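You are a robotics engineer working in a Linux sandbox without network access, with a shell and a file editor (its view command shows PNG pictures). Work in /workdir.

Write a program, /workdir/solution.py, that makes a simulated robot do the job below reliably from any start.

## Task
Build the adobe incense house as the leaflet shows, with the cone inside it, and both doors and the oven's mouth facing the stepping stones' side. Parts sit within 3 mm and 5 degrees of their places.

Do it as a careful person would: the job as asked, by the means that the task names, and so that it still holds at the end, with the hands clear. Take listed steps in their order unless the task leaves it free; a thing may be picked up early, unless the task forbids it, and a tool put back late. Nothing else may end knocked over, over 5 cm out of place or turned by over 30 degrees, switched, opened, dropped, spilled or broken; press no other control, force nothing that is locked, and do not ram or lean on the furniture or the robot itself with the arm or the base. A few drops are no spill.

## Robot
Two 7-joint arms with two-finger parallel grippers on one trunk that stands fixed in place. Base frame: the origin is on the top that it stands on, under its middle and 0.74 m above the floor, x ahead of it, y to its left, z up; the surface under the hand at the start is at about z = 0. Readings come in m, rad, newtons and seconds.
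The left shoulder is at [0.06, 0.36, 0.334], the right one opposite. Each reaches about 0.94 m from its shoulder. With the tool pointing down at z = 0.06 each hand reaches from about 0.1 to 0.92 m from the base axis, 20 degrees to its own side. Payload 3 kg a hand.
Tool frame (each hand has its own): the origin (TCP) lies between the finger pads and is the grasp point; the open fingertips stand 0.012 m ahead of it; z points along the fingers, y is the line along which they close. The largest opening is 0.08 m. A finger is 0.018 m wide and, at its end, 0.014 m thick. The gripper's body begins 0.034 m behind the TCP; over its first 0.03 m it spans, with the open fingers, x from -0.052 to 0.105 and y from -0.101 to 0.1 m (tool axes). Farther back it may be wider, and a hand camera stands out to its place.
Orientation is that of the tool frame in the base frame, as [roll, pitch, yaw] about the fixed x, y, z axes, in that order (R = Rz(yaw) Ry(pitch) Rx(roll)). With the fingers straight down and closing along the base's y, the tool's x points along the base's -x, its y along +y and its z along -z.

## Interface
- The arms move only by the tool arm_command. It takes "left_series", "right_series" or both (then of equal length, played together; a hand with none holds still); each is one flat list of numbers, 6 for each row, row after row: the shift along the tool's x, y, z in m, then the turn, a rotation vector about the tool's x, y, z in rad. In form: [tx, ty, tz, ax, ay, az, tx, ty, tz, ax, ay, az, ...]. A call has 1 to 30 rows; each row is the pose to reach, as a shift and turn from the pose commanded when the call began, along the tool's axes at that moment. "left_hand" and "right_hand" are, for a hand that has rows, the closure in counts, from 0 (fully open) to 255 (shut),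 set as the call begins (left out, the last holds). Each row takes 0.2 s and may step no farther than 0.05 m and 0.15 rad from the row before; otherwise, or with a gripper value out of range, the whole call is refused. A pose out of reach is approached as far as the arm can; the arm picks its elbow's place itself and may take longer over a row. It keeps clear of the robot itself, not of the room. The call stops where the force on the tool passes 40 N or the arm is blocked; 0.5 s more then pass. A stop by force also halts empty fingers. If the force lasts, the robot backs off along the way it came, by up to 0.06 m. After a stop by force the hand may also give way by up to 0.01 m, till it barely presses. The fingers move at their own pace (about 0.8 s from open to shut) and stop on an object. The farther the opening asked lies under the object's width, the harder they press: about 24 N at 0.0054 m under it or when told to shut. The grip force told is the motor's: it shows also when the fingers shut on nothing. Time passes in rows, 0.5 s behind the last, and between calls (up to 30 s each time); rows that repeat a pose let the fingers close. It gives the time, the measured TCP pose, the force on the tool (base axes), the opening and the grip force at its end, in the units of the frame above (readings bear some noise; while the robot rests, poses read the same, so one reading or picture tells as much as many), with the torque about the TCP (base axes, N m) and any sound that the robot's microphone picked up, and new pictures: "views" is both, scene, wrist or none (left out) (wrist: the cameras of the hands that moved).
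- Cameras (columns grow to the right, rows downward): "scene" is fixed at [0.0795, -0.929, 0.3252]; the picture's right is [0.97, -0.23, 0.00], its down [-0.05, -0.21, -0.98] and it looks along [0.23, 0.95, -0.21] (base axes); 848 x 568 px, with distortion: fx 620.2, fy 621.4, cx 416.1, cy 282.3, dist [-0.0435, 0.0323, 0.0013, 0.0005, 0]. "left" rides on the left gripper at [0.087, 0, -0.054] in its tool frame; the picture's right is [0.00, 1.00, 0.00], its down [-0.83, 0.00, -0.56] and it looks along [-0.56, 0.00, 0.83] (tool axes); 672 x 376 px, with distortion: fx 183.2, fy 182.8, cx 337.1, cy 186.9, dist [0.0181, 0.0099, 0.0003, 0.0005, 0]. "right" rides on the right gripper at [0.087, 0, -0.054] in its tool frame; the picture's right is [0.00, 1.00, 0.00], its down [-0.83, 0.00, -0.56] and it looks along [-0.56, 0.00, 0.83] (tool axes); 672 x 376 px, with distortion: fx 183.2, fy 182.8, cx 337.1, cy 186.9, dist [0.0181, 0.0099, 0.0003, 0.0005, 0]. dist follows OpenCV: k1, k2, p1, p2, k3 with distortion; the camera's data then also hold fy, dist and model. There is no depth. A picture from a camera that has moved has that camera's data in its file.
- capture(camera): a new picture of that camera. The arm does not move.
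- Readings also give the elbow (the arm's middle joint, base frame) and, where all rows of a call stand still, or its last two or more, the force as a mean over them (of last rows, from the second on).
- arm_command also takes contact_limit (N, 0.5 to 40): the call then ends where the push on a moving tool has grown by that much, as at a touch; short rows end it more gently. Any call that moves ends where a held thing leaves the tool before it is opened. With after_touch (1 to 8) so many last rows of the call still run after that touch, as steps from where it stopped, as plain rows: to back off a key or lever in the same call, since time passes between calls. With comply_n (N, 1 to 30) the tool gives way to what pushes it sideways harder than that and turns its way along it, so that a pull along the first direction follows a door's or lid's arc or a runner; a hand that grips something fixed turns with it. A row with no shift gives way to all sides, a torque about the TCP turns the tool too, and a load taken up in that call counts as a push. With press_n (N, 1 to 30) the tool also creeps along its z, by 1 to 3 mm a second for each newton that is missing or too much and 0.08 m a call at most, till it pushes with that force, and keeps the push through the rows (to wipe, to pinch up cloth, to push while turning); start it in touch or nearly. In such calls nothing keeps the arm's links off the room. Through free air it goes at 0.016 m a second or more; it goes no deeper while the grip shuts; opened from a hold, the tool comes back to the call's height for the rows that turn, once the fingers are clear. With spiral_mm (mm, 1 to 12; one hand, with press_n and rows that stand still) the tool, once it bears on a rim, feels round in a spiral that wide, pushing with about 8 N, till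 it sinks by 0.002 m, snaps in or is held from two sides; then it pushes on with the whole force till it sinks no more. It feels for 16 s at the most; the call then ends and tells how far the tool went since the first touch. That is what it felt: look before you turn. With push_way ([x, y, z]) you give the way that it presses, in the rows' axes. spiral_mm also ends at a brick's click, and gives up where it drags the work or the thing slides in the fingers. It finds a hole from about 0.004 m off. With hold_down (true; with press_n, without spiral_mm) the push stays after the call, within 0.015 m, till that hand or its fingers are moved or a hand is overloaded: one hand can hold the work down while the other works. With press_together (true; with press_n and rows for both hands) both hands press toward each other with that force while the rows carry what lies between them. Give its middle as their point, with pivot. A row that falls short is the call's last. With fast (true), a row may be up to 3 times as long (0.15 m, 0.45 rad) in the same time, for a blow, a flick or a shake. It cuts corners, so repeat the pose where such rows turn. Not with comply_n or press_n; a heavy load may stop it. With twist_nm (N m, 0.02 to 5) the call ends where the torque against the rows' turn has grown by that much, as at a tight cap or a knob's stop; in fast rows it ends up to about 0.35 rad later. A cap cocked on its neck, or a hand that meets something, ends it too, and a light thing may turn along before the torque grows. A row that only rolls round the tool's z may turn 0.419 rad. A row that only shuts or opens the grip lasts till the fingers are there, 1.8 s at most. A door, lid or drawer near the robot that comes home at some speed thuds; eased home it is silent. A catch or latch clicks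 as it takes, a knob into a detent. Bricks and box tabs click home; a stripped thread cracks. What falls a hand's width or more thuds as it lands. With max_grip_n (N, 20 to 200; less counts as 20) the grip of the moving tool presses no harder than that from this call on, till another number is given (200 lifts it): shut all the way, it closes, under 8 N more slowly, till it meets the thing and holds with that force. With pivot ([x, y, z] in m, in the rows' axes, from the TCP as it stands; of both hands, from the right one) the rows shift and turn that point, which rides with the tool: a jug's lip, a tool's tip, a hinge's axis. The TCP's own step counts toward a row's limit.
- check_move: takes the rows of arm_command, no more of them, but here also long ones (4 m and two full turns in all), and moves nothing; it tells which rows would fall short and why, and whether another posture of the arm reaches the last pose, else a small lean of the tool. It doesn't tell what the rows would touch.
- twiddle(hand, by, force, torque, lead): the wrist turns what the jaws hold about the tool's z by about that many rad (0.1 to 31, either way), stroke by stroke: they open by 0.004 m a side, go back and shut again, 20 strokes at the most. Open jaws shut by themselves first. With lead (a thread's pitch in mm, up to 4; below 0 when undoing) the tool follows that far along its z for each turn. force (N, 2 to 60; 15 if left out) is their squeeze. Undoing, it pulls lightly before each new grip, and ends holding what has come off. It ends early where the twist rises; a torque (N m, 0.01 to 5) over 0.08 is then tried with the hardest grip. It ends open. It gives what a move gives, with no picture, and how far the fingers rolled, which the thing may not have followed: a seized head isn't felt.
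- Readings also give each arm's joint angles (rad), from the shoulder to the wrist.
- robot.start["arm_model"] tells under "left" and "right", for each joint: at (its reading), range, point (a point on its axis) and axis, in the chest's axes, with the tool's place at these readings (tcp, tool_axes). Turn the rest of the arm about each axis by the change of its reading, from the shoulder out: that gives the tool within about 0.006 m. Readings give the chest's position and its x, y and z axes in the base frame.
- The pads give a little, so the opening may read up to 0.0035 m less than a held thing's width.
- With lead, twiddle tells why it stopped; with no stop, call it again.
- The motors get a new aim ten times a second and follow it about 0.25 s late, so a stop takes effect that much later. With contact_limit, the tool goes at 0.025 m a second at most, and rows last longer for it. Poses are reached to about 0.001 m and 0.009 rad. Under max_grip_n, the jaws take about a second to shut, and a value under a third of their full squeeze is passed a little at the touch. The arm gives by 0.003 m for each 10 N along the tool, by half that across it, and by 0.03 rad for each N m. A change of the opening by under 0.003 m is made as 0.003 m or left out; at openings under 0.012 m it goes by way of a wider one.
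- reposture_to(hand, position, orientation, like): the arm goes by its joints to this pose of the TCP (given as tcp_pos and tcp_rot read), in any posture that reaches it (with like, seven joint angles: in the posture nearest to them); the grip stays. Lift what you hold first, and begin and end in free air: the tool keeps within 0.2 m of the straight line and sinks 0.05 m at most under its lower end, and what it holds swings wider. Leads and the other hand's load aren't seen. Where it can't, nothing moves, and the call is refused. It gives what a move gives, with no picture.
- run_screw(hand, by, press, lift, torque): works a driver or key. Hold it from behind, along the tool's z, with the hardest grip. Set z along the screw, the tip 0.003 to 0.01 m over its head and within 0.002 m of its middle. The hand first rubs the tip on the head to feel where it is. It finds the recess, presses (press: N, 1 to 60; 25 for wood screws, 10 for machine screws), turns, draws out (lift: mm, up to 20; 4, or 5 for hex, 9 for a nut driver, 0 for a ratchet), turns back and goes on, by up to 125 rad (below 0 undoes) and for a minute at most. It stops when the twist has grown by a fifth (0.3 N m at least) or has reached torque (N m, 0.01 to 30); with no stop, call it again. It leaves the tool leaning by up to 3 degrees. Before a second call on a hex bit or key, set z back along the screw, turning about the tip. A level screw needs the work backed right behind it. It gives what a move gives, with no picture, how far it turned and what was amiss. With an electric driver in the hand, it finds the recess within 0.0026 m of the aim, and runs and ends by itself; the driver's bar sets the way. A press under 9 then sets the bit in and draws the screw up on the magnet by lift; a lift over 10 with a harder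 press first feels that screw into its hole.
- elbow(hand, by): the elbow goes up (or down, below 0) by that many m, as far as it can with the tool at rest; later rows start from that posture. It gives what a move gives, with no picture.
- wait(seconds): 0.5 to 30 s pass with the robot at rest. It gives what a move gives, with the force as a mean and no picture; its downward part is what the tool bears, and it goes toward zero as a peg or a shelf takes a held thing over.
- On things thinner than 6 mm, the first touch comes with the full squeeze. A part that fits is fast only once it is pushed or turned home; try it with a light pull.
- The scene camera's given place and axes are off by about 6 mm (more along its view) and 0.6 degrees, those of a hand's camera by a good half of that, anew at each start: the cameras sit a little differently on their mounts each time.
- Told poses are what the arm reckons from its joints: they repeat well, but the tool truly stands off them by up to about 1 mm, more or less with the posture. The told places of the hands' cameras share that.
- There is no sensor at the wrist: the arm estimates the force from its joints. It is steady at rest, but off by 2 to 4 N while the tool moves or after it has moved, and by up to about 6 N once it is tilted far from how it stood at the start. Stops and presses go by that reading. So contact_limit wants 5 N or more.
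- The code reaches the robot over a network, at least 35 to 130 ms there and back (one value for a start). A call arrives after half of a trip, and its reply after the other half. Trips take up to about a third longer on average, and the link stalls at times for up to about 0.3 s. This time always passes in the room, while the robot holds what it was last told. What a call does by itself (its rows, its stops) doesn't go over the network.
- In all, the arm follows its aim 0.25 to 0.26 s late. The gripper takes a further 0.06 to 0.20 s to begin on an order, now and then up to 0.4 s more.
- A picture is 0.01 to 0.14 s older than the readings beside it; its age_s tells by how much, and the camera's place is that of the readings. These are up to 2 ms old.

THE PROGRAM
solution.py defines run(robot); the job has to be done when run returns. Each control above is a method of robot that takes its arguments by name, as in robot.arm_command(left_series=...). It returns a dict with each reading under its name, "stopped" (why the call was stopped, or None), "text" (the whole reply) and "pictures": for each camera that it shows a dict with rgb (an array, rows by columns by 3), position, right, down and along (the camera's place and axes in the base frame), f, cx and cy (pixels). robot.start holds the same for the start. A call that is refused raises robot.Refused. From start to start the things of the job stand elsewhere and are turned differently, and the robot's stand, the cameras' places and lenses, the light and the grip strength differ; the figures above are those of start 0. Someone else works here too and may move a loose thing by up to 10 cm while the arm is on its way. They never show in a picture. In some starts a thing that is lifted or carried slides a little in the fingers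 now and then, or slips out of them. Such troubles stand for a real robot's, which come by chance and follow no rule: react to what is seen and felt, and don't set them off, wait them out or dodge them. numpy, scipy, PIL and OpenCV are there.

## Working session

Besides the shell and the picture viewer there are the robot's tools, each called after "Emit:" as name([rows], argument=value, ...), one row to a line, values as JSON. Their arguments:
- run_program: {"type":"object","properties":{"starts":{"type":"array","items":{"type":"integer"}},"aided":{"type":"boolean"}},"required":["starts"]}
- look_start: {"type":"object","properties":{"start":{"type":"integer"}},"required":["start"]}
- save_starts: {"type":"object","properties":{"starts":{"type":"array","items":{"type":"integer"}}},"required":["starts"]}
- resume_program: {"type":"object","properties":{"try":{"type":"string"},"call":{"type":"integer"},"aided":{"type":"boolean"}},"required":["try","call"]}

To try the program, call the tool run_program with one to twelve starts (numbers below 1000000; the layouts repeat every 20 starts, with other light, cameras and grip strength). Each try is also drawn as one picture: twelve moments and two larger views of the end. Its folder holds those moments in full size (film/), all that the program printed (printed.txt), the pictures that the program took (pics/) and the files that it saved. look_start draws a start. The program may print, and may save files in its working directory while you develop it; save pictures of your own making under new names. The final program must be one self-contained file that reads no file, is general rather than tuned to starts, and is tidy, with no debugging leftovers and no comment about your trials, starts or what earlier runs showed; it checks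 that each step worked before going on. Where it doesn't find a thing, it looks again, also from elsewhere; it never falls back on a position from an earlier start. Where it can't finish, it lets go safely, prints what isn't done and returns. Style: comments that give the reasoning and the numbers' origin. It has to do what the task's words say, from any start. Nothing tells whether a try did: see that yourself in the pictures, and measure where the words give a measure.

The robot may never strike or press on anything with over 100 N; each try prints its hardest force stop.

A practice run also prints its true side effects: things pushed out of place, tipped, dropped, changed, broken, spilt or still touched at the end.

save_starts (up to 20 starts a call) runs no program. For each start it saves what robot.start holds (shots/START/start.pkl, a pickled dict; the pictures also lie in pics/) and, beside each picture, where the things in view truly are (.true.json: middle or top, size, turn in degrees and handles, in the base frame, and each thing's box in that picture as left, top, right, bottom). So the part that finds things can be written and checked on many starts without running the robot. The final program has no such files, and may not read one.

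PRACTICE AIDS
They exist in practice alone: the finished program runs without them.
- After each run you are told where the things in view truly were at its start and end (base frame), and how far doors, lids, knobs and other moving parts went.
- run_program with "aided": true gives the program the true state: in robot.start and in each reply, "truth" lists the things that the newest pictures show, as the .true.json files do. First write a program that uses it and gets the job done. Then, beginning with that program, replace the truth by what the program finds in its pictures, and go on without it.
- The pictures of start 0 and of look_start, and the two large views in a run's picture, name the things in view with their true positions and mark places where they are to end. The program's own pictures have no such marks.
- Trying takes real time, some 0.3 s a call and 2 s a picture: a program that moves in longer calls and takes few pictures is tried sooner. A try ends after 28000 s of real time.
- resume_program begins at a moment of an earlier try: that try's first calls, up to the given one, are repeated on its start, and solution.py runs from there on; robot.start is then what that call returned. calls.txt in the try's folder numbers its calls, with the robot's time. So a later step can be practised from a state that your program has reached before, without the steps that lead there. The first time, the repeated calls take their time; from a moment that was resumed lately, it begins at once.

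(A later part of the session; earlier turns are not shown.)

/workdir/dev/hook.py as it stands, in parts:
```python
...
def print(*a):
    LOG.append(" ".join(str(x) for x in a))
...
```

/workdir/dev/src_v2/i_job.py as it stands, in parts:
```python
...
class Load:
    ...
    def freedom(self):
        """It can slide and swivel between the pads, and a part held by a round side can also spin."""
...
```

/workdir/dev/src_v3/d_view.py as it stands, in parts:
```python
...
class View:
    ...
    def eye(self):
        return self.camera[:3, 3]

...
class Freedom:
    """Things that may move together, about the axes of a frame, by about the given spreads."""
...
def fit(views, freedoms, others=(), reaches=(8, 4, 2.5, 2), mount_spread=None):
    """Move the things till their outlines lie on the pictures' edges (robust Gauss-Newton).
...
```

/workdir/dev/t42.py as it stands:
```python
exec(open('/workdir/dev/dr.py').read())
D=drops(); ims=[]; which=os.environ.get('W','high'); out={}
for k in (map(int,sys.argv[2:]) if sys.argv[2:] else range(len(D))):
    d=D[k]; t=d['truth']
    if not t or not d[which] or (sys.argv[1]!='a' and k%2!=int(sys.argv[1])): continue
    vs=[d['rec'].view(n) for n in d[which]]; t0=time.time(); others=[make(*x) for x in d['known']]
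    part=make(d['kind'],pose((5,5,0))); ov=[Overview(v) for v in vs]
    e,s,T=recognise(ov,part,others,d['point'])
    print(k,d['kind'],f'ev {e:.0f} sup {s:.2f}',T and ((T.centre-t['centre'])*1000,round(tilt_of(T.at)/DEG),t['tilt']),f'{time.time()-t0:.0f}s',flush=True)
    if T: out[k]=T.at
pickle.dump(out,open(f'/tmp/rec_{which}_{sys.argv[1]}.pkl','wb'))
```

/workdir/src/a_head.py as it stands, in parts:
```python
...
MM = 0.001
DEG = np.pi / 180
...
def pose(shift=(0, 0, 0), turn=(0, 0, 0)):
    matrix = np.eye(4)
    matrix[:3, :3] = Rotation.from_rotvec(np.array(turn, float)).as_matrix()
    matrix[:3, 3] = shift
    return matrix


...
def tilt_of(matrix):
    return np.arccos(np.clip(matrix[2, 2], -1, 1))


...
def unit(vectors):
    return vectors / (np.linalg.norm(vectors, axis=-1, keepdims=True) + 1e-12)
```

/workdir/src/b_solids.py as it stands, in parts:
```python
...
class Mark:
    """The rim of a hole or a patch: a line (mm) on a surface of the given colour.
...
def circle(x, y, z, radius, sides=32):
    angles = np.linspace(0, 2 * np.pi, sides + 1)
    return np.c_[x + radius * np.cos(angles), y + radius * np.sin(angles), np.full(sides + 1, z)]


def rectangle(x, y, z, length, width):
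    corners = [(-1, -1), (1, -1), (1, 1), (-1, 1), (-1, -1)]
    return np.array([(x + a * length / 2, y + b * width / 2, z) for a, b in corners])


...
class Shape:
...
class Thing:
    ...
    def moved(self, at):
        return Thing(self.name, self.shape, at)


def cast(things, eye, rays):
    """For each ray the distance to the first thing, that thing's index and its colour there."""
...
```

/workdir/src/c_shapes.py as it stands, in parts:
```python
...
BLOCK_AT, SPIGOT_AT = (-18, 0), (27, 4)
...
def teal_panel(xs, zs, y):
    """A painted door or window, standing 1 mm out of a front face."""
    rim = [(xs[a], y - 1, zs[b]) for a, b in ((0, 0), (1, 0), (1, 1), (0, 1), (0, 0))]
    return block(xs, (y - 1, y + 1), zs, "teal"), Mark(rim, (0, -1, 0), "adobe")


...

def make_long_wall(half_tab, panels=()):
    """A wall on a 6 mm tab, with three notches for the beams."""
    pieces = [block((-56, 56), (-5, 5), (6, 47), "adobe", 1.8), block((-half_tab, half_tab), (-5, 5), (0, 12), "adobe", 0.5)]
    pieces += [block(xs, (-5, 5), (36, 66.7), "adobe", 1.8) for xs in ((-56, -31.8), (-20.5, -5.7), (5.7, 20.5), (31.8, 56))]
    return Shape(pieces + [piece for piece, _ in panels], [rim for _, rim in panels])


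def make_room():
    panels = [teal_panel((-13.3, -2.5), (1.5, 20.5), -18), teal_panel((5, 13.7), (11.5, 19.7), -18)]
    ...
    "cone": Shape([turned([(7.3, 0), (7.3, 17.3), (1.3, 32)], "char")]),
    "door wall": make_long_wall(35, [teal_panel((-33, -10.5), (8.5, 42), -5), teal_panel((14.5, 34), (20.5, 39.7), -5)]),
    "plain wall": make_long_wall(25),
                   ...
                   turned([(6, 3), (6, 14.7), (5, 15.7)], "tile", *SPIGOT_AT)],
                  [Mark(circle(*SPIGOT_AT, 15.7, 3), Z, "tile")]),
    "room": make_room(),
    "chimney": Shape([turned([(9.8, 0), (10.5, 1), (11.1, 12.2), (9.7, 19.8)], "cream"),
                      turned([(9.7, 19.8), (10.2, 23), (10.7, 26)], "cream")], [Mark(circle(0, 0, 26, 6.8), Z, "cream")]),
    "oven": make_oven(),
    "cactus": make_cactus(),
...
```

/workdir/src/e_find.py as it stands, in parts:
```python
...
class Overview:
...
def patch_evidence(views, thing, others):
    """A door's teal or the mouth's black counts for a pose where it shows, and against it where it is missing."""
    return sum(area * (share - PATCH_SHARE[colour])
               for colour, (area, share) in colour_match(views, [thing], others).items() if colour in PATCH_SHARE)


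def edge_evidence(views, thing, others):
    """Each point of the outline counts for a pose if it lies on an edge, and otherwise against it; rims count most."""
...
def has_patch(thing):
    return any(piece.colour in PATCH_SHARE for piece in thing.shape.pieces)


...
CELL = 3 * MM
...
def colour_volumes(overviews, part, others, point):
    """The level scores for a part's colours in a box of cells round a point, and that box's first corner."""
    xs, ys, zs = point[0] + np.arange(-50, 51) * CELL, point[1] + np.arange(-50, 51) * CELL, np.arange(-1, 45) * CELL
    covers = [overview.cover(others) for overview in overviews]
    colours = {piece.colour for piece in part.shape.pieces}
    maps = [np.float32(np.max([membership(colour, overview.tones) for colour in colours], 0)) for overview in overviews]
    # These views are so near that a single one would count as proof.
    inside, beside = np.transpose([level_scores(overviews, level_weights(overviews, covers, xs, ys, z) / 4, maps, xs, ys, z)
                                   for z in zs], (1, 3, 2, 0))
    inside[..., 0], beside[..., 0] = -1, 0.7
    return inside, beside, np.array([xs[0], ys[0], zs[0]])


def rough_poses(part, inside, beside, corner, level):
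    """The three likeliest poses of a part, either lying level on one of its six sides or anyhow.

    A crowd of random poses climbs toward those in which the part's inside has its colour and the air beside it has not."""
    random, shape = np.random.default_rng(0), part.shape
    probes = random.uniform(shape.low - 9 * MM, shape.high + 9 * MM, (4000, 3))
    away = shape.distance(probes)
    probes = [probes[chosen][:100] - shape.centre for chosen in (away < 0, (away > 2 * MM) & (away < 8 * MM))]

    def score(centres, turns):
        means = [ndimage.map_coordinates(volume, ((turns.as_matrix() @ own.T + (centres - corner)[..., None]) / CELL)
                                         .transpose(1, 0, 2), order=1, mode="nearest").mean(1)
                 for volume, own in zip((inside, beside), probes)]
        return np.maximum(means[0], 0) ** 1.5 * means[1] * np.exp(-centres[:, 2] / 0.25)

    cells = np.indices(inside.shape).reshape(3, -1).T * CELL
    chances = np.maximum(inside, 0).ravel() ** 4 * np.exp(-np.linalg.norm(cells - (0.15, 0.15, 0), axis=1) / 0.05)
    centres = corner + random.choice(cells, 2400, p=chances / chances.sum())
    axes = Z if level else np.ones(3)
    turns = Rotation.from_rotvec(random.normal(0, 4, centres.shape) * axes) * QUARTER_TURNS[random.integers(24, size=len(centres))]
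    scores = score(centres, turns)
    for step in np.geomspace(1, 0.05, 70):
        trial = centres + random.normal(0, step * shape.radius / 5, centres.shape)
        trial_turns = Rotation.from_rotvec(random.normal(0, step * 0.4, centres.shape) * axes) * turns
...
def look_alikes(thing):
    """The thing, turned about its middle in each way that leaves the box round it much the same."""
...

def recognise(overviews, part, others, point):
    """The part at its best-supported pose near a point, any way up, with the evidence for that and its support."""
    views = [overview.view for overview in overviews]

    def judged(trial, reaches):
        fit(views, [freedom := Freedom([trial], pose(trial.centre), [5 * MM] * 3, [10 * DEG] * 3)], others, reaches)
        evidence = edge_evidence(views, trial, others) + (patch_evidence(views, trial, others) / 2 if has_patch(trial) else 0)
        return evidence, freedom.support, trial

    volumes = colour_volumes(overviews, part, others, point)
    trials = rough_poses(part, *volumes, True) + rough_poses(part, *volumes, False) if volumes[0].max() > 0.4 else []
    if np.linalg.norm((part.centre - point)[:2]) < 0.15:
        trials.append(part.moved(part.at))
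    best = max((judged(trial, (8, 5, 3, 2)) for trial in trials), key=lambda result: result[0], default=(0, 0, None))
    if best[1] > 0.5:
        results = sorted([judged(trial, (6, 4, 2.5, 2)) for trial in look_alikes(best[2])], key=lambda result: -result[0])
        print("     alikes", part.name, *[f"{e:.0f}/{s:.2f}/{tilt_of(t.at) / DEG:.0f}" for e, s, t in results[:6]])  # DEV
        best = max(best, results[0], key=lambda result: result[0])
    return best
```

View /workdir/pics/a.png

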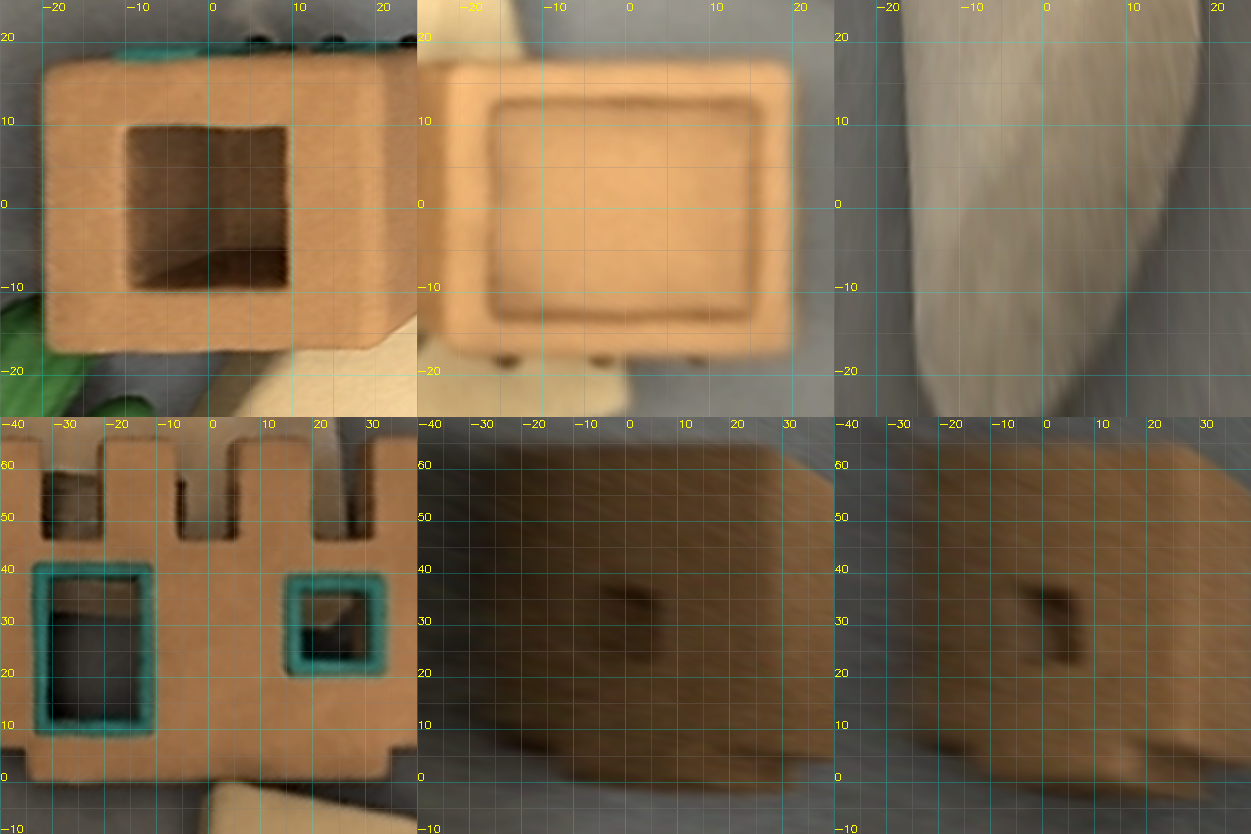

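```bash
cd /workdir && export OMP_NUM_THREADS=1; python3 - <<'EOF'
def sub(f,a,b,n=1):
    s=open(f).read(); assert s.count(a)>=1,(f,a); assert n!=1 or s.count(a)==1,(f,a,s.count(a)); open(f,'w').write(s.replace(a,b))
f='/workdir/src/c_shapes.py'
sub(f,'''def make_long_wall(half_tab, panels=()):''','''def back_opening(xs, zs):
    return Mark([(xs[a], 5, zs[b]) for a, b in ((0, 0), (0, 1), (1, 1), (1, 0), (0, 0))], Y, "adobe")


def make_long_wall(half_tab, panels=(), openings=()):''')
sub(f,"    return Shape(pieces + [piece for piece, _ in panels], [rim for _, rim in panels])","    return Shape(pieces + [piece for piece, _ in panels], [rim for _, rim in panels] + list(openings))")
sub(f,'''teal_panel((14.5, 34), (20.5, 39.7), -5)]),''','''teal_panel((14.5, 34), (20.5, 39.7), -5)],
                                [back_opening((-30, -13.5), (11.5, 39)), back_opening((17.5, 31), (23.5, 36.7))]),''')
sub(f,'''                 [rim for _, rim in panels])


def make_oven''','''                 [rim for _, rim in panels] + [Mark(rectangle(0, 0, 0, 19.4, 19.4)[::-1], -Z, "adobe")])


def make_oven''')
sub(f,'''[Mark(circle(*SPIGOT_AT, 15.7, 3), Z, "tile")]),''','''[Mark(circle(*SPIGOT_AT, 15.7, 3), Z, "tile"), Mark(circle(*SPIGOT_AT, 0, 3)[::-1], -Z, "tile")]),''')
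sub(f,'''(10.7, 26)], "cream")], [Mark(circle(0, 0, 26, 6.8), Z, "cream")]),''','''(10.7, 26)], "cream")],
                     [Mark(circle(0, 0, 26, 6.8), Z, "cream"), Mark(circle(0, 0, 0, 6.8)[::-1], -Z, "cream")]),''')
f='/workdir/src/e_find.py'
sub(f,'''    """The level scores for a part's colours in a box of cells round a point, and that box's first corner."""''','''    """For a box of cells round a point: the level scores for a part's colours, the heights above what is
    known to be there, and the box's first corner."""''')
sub(f,'''    return inside, beside, np.array([xs[0], ys[0], zs[0]])
''','''    eye = np.r_[point[:2], 100]
    rays = unit(np.stack(np.broadcast_arrays(xs[:, None], ys, 0), -1).reshape(-1, 3) - eye)
    ground = np.maximum(eye[2] + rays[:, 2] * cast(others, eye, rays)[0], 0).reshape(len(xs), len(ys), 1)
    return inside, beside, zs - ground, np.array([xs[0], ys[0], zs[0]])
''')
sub(f,"def rough_poses(part, inside, beside, corner, level):","def rough_poses(part, inside, beside, heights, corner, level):")
s=open(f).read(); a=s.index('    def score(centres, turns)'); b=s.index('    cells = np.indices')
s=s[:a]+'''    def score(centres, turns):
        body, air = (((turns.as_matrix() @ own.T + (centres - corner)[..., None]) / CELL).transpose(1, 0, 2) for own in probes)
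        coloured, clear, height = (ndimage.map_coordinates(volume, cells, order=1, mode="nearest")
                                   for volume, cells in ((inside, body), (beside, air), (heights, body)))
        # Views from above leave a part's height open, but it most likely lies on something that is known.
        floating = np.clip(height.min(1) / (12 * MM), 0.1, 1)
        return np.maximum(coloured.mean(1), 0) ** 1.5 * clear.mean(1) * (1 - 0.4 * floating)

'''+s[b:]
a=s.index('def recognise')
s=s[:a]+'''def recognise(overviews, part, others, point):
    """The evidence for a part's best pose near a point, any way up, that pose's support, and the part in that pose."""
    views = [overview.view for overview in overviews]

    def judged(trial, reaches):
        fit(views, [freedom := Freedom([trial], pose(trial.centre), [5 * MM] * 3, [10 * DEG] * 3)], others, reaches)
        # Where nothing tells one end from the other, upright is likeliest. The oven's mouth is left for later.
        evidence = edge_evidence(views, trial, others) + 8 * trial.at[2, 2]
        if has_patch(trial) and trial.name != "oven":
            evidence += patch_evidence(views, trial, others) / 4
        return evidence, freedom.support, trial

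    volumes = colour_volumes(overviews, part, others, point)
    trials = rough_poses(part, *volumes, True) + rough_poses(part, *volumes, False) if volumes[0].max() > 0.4 else []
    if np.linalg.norm((part.centre - point)[:2]) < 0.15:
        trials.append(part.moved(part.at))
    results = [judged(trial, (8, 5, 3, 2)) for trial in trials] or [(0, 0, None)]
    for _ in range(2):
        best = max(results, key=lambda result: result[0])
        if best[1] > 0.5:
            results += [judged(trial, (6, 4, 2.5, 2)) for trial in look_alikes(best[2])]
            print("     alikes", part.name, *[f"{e:.0f}/{s:.2f}/{tilt_of(t.at) / DEG:.0f}" for e, s, t in sorted(results, key=lambda result: -result[0])[:8]])  # DEV
        if max(result[0] for result in results) < best[0] + 20:
            break
    return max(results, key=lambda result: result[0])
'''
open(f,'w').write(s)
EOF
(timeout 570 python3 dev/t42.py 0 > /tmp/o0 2>&1 & timeout 570 python3 dev/t42.py 1 > /tmp/o1 2>&1; wait); cat /tmp/o0 /tmp/o1 | grep -v "alikes \(beam\|cactus\|cone\|short\|plain\|oven\)"| cut -c1-130
```

```text
0 cactus ev 205 sup 0.99 (array([-0.4, -0.0,  0.8]), 81, 81) 10s
4 cone ev 51 sup 1.00 (array([-0.3, -0.2,  1.0]), 91, 90) 6s
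6 chimney ev -69 sup 0.00 (array([ 174.2,  119.3,    5.6]), 58, 90) 6s
8 plain wall ev 399 sup 0.94 (array([-0.3,  0.1,  0.9]), 90, 90) 12s
     alikes roof 317/0.94/9 316/0.94/9 244/0.85/9 233/0.92/171 131/0.68/172 123/0.65/172 32/0.45/70 26/0.49/65
10 roof ev 317 sup 0.94 (array([ 0.4, -0.2,  0.5]), 9, 9) 8s
12 cactus ev 199 sup 1.00 (array([-0.0, -0.7,  0.6]), 84, 85) 9s
14 short wall ev 197 sup 0.96 (array([-0.2, -0.1,  0.5]), 0, 0) 8s
     alikes holder 225/0.99/1 82/0.99/180 81/0.99/180 76/0.76/143 38/0.63/78
     alikes holder 225/0.99/1 225/0.99/1 83/0.99/180 82/0.99/180 81/0.99/180 76/0.76/143 38/0.63/78
16 holder ev 225 sup 0.99 (array([ 0.3, -0.3,  0.6]), 1, 0) 5s
18 oven ev 142 sup 0.94 (array([-0.4,  0.3,  1.2]), 1, 0) 6s
20 short wall ev 177 sup 0.95 (array([-0.2,  0.2,  1.1]), 90, 90) 7s
     alikes roof 328/0.98/0 328/0.98/0 246/0.90/0 245/0.94/180 244/0.94/180 239/0.94/180 239/0.94/180 59/0.48/46
22 roof ev 328 sup 0.98 (array([ 0.2, -0.4,  0.3]), 0, 0) 8s
24 cactus ev 197 sup 0.98 (array([ 0.1,  0.2,  1.3]), 100, 99) 9s
26 oven ev 142 sup 0.95 (array([ 0.4, -0.1,  1.1]), 29, 31) 7s
28 beam ev 207 sup 0.91 (array([-0.6, -0.6,  0.4]), 3, 0) 6s
     alikes door wall 692/0.89/91 691/0.89/91 148/0.68/91 147/0.68/91 146/0.68/91 18/0.46/88 -67/0.59/90 -152/0.28/42
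30 door wall ev 692 sup 0.89 (array([-0.2,  0.5, -0.3]), 91, 92) 12s
     alikes roof 324/0.95/1 323/0.95/1 238/0.85/0 235/0.91/180 231/0.91/179 230/0.91/179 230/0.91/179 76/0.50/44
32 roof ev 324 sup 0.95 (array([ 0.3, -0.1,  0.0]), 1, 0) 8s
     alikes door wall 458/0.92/0 455/0.92/0 318/0.91/0 168/0.57/180 166/0.58/180 127/0.51/15 74/0.49/169 67/0.57/180
34 door wall ev 458 sup 0.92 (array([-0.1,  0.1,  0.5]), 0, 0) 12s
36 cone ev 76 sup 1.00 (array([ 0.4, -0.6,  0.9]), 91, 90) 5s
38 beam ev 187 sup 0.96 (array([ 0.5,  0.3,  0.9]), 2, 0) 5s
     alikes holder 35/0.86/127 34/0.83/117 31/0.85/127 29/0.70/100 9/0.42/94 3/0.52/54
1 holder ev 35 sup 0.86 (array([ 0.2,  0.5,  0.7]), 127, 180) 6s
     alikes holder 233/0.99/1 94/0.99/178 93/0.99/177 71/0.65/45 69/0.78/133 64/0.64/140 39/0.61/97
     alikes holder 234/0.98/1 233/0.99/1 94/0.98/178 94/0.99/178 93/0.99/177 71/0.65/45 69/0.78/133 64/0.64/140
5 holder ev 234 sup 0.98 (array([-0.3, -0.5,  0.2]), 1, 0) 6s
7 beam ev 199 sup 1.00 (array([ 0.0,  0.7, -0.1]), 88, 0) 6s
     alikes door wall 691/0.88/89 114/0.66/88 114/0.66/88 22/0.41/90 -104/0.41/90 -107/0.27/22 -162/0.18/2 -177/0.25/178
     alikes door wall 692/0.88/89 691/0.88/89 115/0.66/89 114/0.66/88 114/0.66/88 23/0.42/90 22/0.41/90 -102/0.41/90
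9 door wall ev 692 sup 0.88 (array([-0.4, -0.4,  0.0]), 89, 90) 17s
     alikes door wall 1715/0.95/66 1713/0.95/66 473/0.49/114 472/0.85/66 470/0.84/66 469/0.85/66 64/0.48/114 -165/0.24/129
11 door wall ev 1715 sup 0.95 (array([-0.3,  0.4,  0.4]), 66, 67) 15s
     alikes chimney 200/0.97/1 199/0.98/1 180/0.95/179 178/0.86/11 41/0.62/79 38/0.58/94 36/0.62/78 29/0.54/102
13 chimney ev 200 sup 0.97 (array([ 0.5,  0.4,  0.5]), 1, 0) 7s
15 beam ev 198 sup 0.96 (array([-0.6,  0.2,  0.1]), 3, 0) 5s
17 oven ev 148 sup 0.94 (array([ 0.0,  0.3,  0.8]), 0, 0) 6s
19 beam ev 192 sup 0.99 (array([-0.1, -0.7,  0.9]), 35, 180) 5s
21 cone ev 81 sup 0.99 (array([ 0.7,  0.1,  0.7]), 90, 90) 5s
     alikes chimney 186/0.98/1 171/0.97/178 29/0.55/79 28/0.59/92 23/0.54/80 22/0.56/77 20/0.61/95 16/0.56/65
     alikes chimney 188/0.98/1 186/0.98/1 171/0.97/178 170/0.96/179 29/0.55/79 28/0.59/92 25/0.59/89 23/0.54/80
23 chimney ev 188 sup 0.98 (array([-0.5,  0.5,  0.7]), 1, 0) 8s
     alikes room 212/0.95/1 167/0.91/2 136/0.83/84 134/0.83/83 133/0.82/81 131/0.82/97 101/0.76/84 91/0.73/85
     alikes room 212/0.95/1 212/0.95/1 167/0.91/2 167/0.90/2 136/0.83/84 135/0.83/95 134/0.83/83 133/0.82/81
25 room ev 212 sup 0.95 (array([-0.1, -0.7,  1.0]), 1, 0) 20s
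27 roof ev -69 sup 0.20 (array([ 16.5,  10.8,  27.7]), 54, 173) 7s
29 plain wall ev 366 sup 0.86 (array([-0.3, -0.7,  0.4]), 90, 90) 10s
     alikes holder 219/0.95/3 218/0.95/2 82/0.92/178 82/0.94/178 73/0.76/131 64/0.75/129 27/0.53/99
31 holder ev 219 sup 0.95 (array([ 0.5, -0.5,  0.2]), 3, 0) 5s
     alikes chimney 180/0.95/0 180/0.94/0 161/0.92/180 45/0.64/96 45/0.64/80 44/0.67/84 36/0.60/88 24/0.64/113
33 chimney ev 180 sup 0.95 (array([ 0.4, -0.1,  0.3]), 0, 0) 6s
35 cactus ev 203 sup 0.98 (array([ 0.7, -0.2,  0.4]), 99, 99) 8s
37 oven ev 135 sup 0.82 (array([ 0.5, -0.3,  0.2]), 75, 90) 8s
     alikes room 436/0.94/118 243/0.92/117 242/0.88/62 152/0.93/63 117/0.65/11 115/0.64/11 109/0.70/11 106/0.69/91
     alikes room 436/0.94/118 436/0.94/118 247/0.88/62 244/0.92/117 243/0.92/117 242/0.88/62 164/0.68/120 153/0.93/63
39 room ev 436 sup 0.94 (array([ 0.3,  0.1,  0.4]), 118, 118) 19s
```

```bash
cd /workdir && ls && wc -l src/* && cat build.py && cat src/a_head.py src/b_solids.py
```

```text
build.py
dev
pics
runs
shots
solution.py
src
start0
tr.py
    57 src/a_head.py
   135 src/b_solids.py
   136 src/c_shapes.py
   285 src/d_view.py
   310 src/e_find.py
   189 src/f_arm.py
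   337 src/g_plan.py
   273 src/h_world.py
   539 src/i_job.py
  2261 total
import glob,sys
src=''.join(open(f).read() for f in sorted(glob.glob('/workdir/src/*.py')))
if 'final' in sys.argv:
    src=''.join(l for l in src.splitlines(True) if not l.rstrip().endswith('# DEV'))
else:
    src+=open('/workdir/dev/hook.py').read()
    for f in sys.argv[1:]: src+=open(f).read()
compile(src,'solution.py','exec'); open('/workdir/solution.py','w').write(src); print(len(src.splitlines()),'lines')
import itertools

import cv2
import numpy as np
from scipy import fft, ndimage
from scipy.spatial import ConvexHull
from scipy.spatial.transform import Rotation

MM = 0.001
DEG = np.pi / 180
SIDE = {"left": 1, "right": -1}
X, Y, Z = np.eye(3)


# ----------------------------------------------------------------------------
# Poses (4 x 4 matrices, metres)
# ----------------------------------------------------------------------------

def pose(shift=(0, 0, 0), turn=(0, 0, 0)):
    matrix = np.eye(4)
    matrix[:3, :3] = Rotation.from_rotvec(np.array(turn, float)).as_matrix()
    matrix[:3, 3] = shift
    return matrix


def flat_pose(x, y, yaw=0.0, z=0.0):
    return pose((x, y, z), (0, 0, yaw))


def lifted(matrix, height):
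    return pose((0, 0, height)) @ matrix


def inverse(matrix):
    return np.linalg.inv(matrix)


def apply(matrix, points):
    return np.asarray(points) @ matrix[:3, :3].T + matrix[:3, 3]


def yaw_of(matrix):
    return np.arctan2(matrix[1, 0] - matrix[0, 1], matrix[0, 0] + matrix[1, 1])


def tilt_of(matrix):
    return np.arccos(np.clip(matrix[2, 2], -1, 1))


def wrap(angle, period=2 * np.pi):
    return (angle + period / 2) % period - period / 2


def unit(vectors):
    return vectors / (np.linalg.norm(vectors, axis=-1, keepdims=True) + 1e-12)


# ----------------------------------------------------------------------------
# Solids. Every shape is a union of convex pieces, which makes outlines, sight
# lines and clearances simple plane tests.
# ----------------------------------------------------------------------------

class Piece:
    """The convex hull of some points (given in mm), in one colour."""

    def __init__(self, points, colour):
        self.points = np.asarray(points, float) * MM
        self.colour = colour
        hull = ConvexHull(self.points)
        self.faces = hull.equations
        self.planes = np.unique(hull.equations.round(6), axis=0)
        face, corner = np.nonzero(hull.neighbors > np.arange(len(hull.neighbors))[:, None])
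        self.edge_faces = np.c_[face, hull.neighbors[face, corner]]
        self.edge_ends = np.c_[hull.simplices[face, (corner + 1) % 3],
                               hull.simplices[face, (corner + 2) % 3]]
        self.centre = self.points.mean(0)
        self.radius = np.linalg.norm(self.points - self.centre, axis=1).max()

    def hit(self, eye, rays):
        """Distance along each unit ray to the piece, inf for a miss."""
        depth = np.full(len(rays), np.inf)
        to_centre = self.centre - eye
        near = to_centre @ to_centre - (rays @ to_centre) ** 2 < self.radius ** 2
        if near.any():
            slope = rays[near] @ self.planes[:, :3].T
            slope[slope == 0] = 1e-12
            reach = -(self.planes[:, :3] @ eye + self.planes[:, 3]) / slope
            enter = np.where(slope < 0, reach, 0).max(1)
            leave = np.where(slope > 0, reach, np.inf).min(1)
            depth[near] = np.where(enter < leave, enter, np.inf)
        return depth

    def outline(self, eye):
        """Edges between faces that look toward the eye and faces that look away."""
        lit = self.faces[:, :3] @ eye + self.faces[:, 3] > 0
        ends = self.edge_ends[lit[self.edge_faces[:, 0]] != lit[self.edge_faces[:, 1]]]
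        start, end = self.points[ends[:, 0]], self.points[ends[:, 1]]
        outward = unit(np.cross(end - start, start - eye))
        return start, end, outward * np.sign((outward * (start - self.centre)).sum(1))[:, None]


class Mark:
    """The rim of a hole or a patch: a line (mm) on a surface of the given colour.

    Seen from outside, the hole or patch lies to the left of the line."""

    def __init__(self, line, facing, colour):
        line = np.asarray(line, float) * MM
        self.start, self.end, self.colour = line[:-1], line[1:], colour
        self.facing = np.broadcast_to(facing, line.shape)[:-1]

    def outline(self, eye):
        # Under 12 degrees a rim is too foreshortened to be measured.
        seen = (unit(eye - self.start) * self.facing).sum(1) > 0.2
        start, end = self.start[seen], self.end[seen]
        return start, end, unit(np.cross(self.facing[seen], end - start))


def block(xs, ys, zs, colour, rounding=0.0):
    low, high = np.array([xs, ys, zs], float).T
    ball = unit(np.array([d for d in itertools.product((0, 1), repeat=3) if any(d)], float))
    points = []
    for signs in itertools.product((-1, 1), repeat=3):
        corner = (low + high) / 2 + np.array(signs) * ((high - low) / 2 - rounding)
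        points.append(corner + ball * signs * rounding)
    return Piece(np.vstack(points), colour)


def circle(x, y, z, radius, sides=32):
    angles = np.linspace(0, 2 * np.pi, sides + 1)
    return np.c_[x + radius * np.cos(angles), y + radius * np.sin(angles), np.full(sides + 1, z)]


def rectangle(x, y, z, length, width):
    corners = [(-1, -1), (1, -1), (1, 1), (-1, 1), (-1, -1)]
    return np.array([(x + a * length / 2, y + b * width / 2, z) for a, b in corners])


def turned(profile, colour, x=0.0, y=0.0, sides=32):
    """A body of revolution from (radius, height) pairs."""
    return Piece(np.vstack([circle(x, y, z, r, sides) for r, z in profile]), colour)


class Shape:
    def __init__(self, pieces, marks=()):
        self.pieces, self.marks = list(pieces), list(marks)
        self.points = np.vstack([piece.points for piece in self.pieces])
        self.low, self.high = self.points.min(0), self.points.max(0)
        self.centre = (self.low + self.high) / 2
        self.radius = np.linalg.norm(self.points - self.centre, axis=1).max()

    def distance(self, points):
        """About how far outside the points lie; negative inside."""
        return np.min([(points @ piece.planes[:, :3].T + piece.planes[:, 3]).max(1) for piece in self.pieces], axis=0)


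class Thing:
    """A shape at a pose in the base frame."""

    def __init__(self, name, shape, at):
        self.name, self.shape, self.at = name, shape, at

    @property
    def centre(self):
        return apply(self.at, self.shape.centre)

    @property
    def points(self):
        return apply(self.at, self.shape.points)

    def moved(self, at):
        return Thing(self.name, self.shape, at)


def cast(things, eye, rays):
    """For each ray the distance to the first thing, that thing's index and its colour there."""
    depth = np.full(len(rays), np.inf)
    index = np.full(len(rays), -1)
    colour = np.full(len(rays), "", object)
    for number, thing in enumerate(things):
        to_centre = thing.centre - eye
        near = np.nonzero(to_centre @ to_centre - (rays @ to_centre) ** 2 < thing.shape.radius ** 2)[0]
        if not len(near):
            continue
        own_eye, own_rays = apply(inverse(thing.at), eye), rays[near] @ thing.at[:3, :3]
        for piece in thing.shape.pieces:
            reach = piece.hit(own_eye, own_rays)
            first = reach < depth[near]
            depth[near[first]], index[near[first]], colour[near[first]] = reach[first], number, piece.colour
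    return depth, index, colour
```

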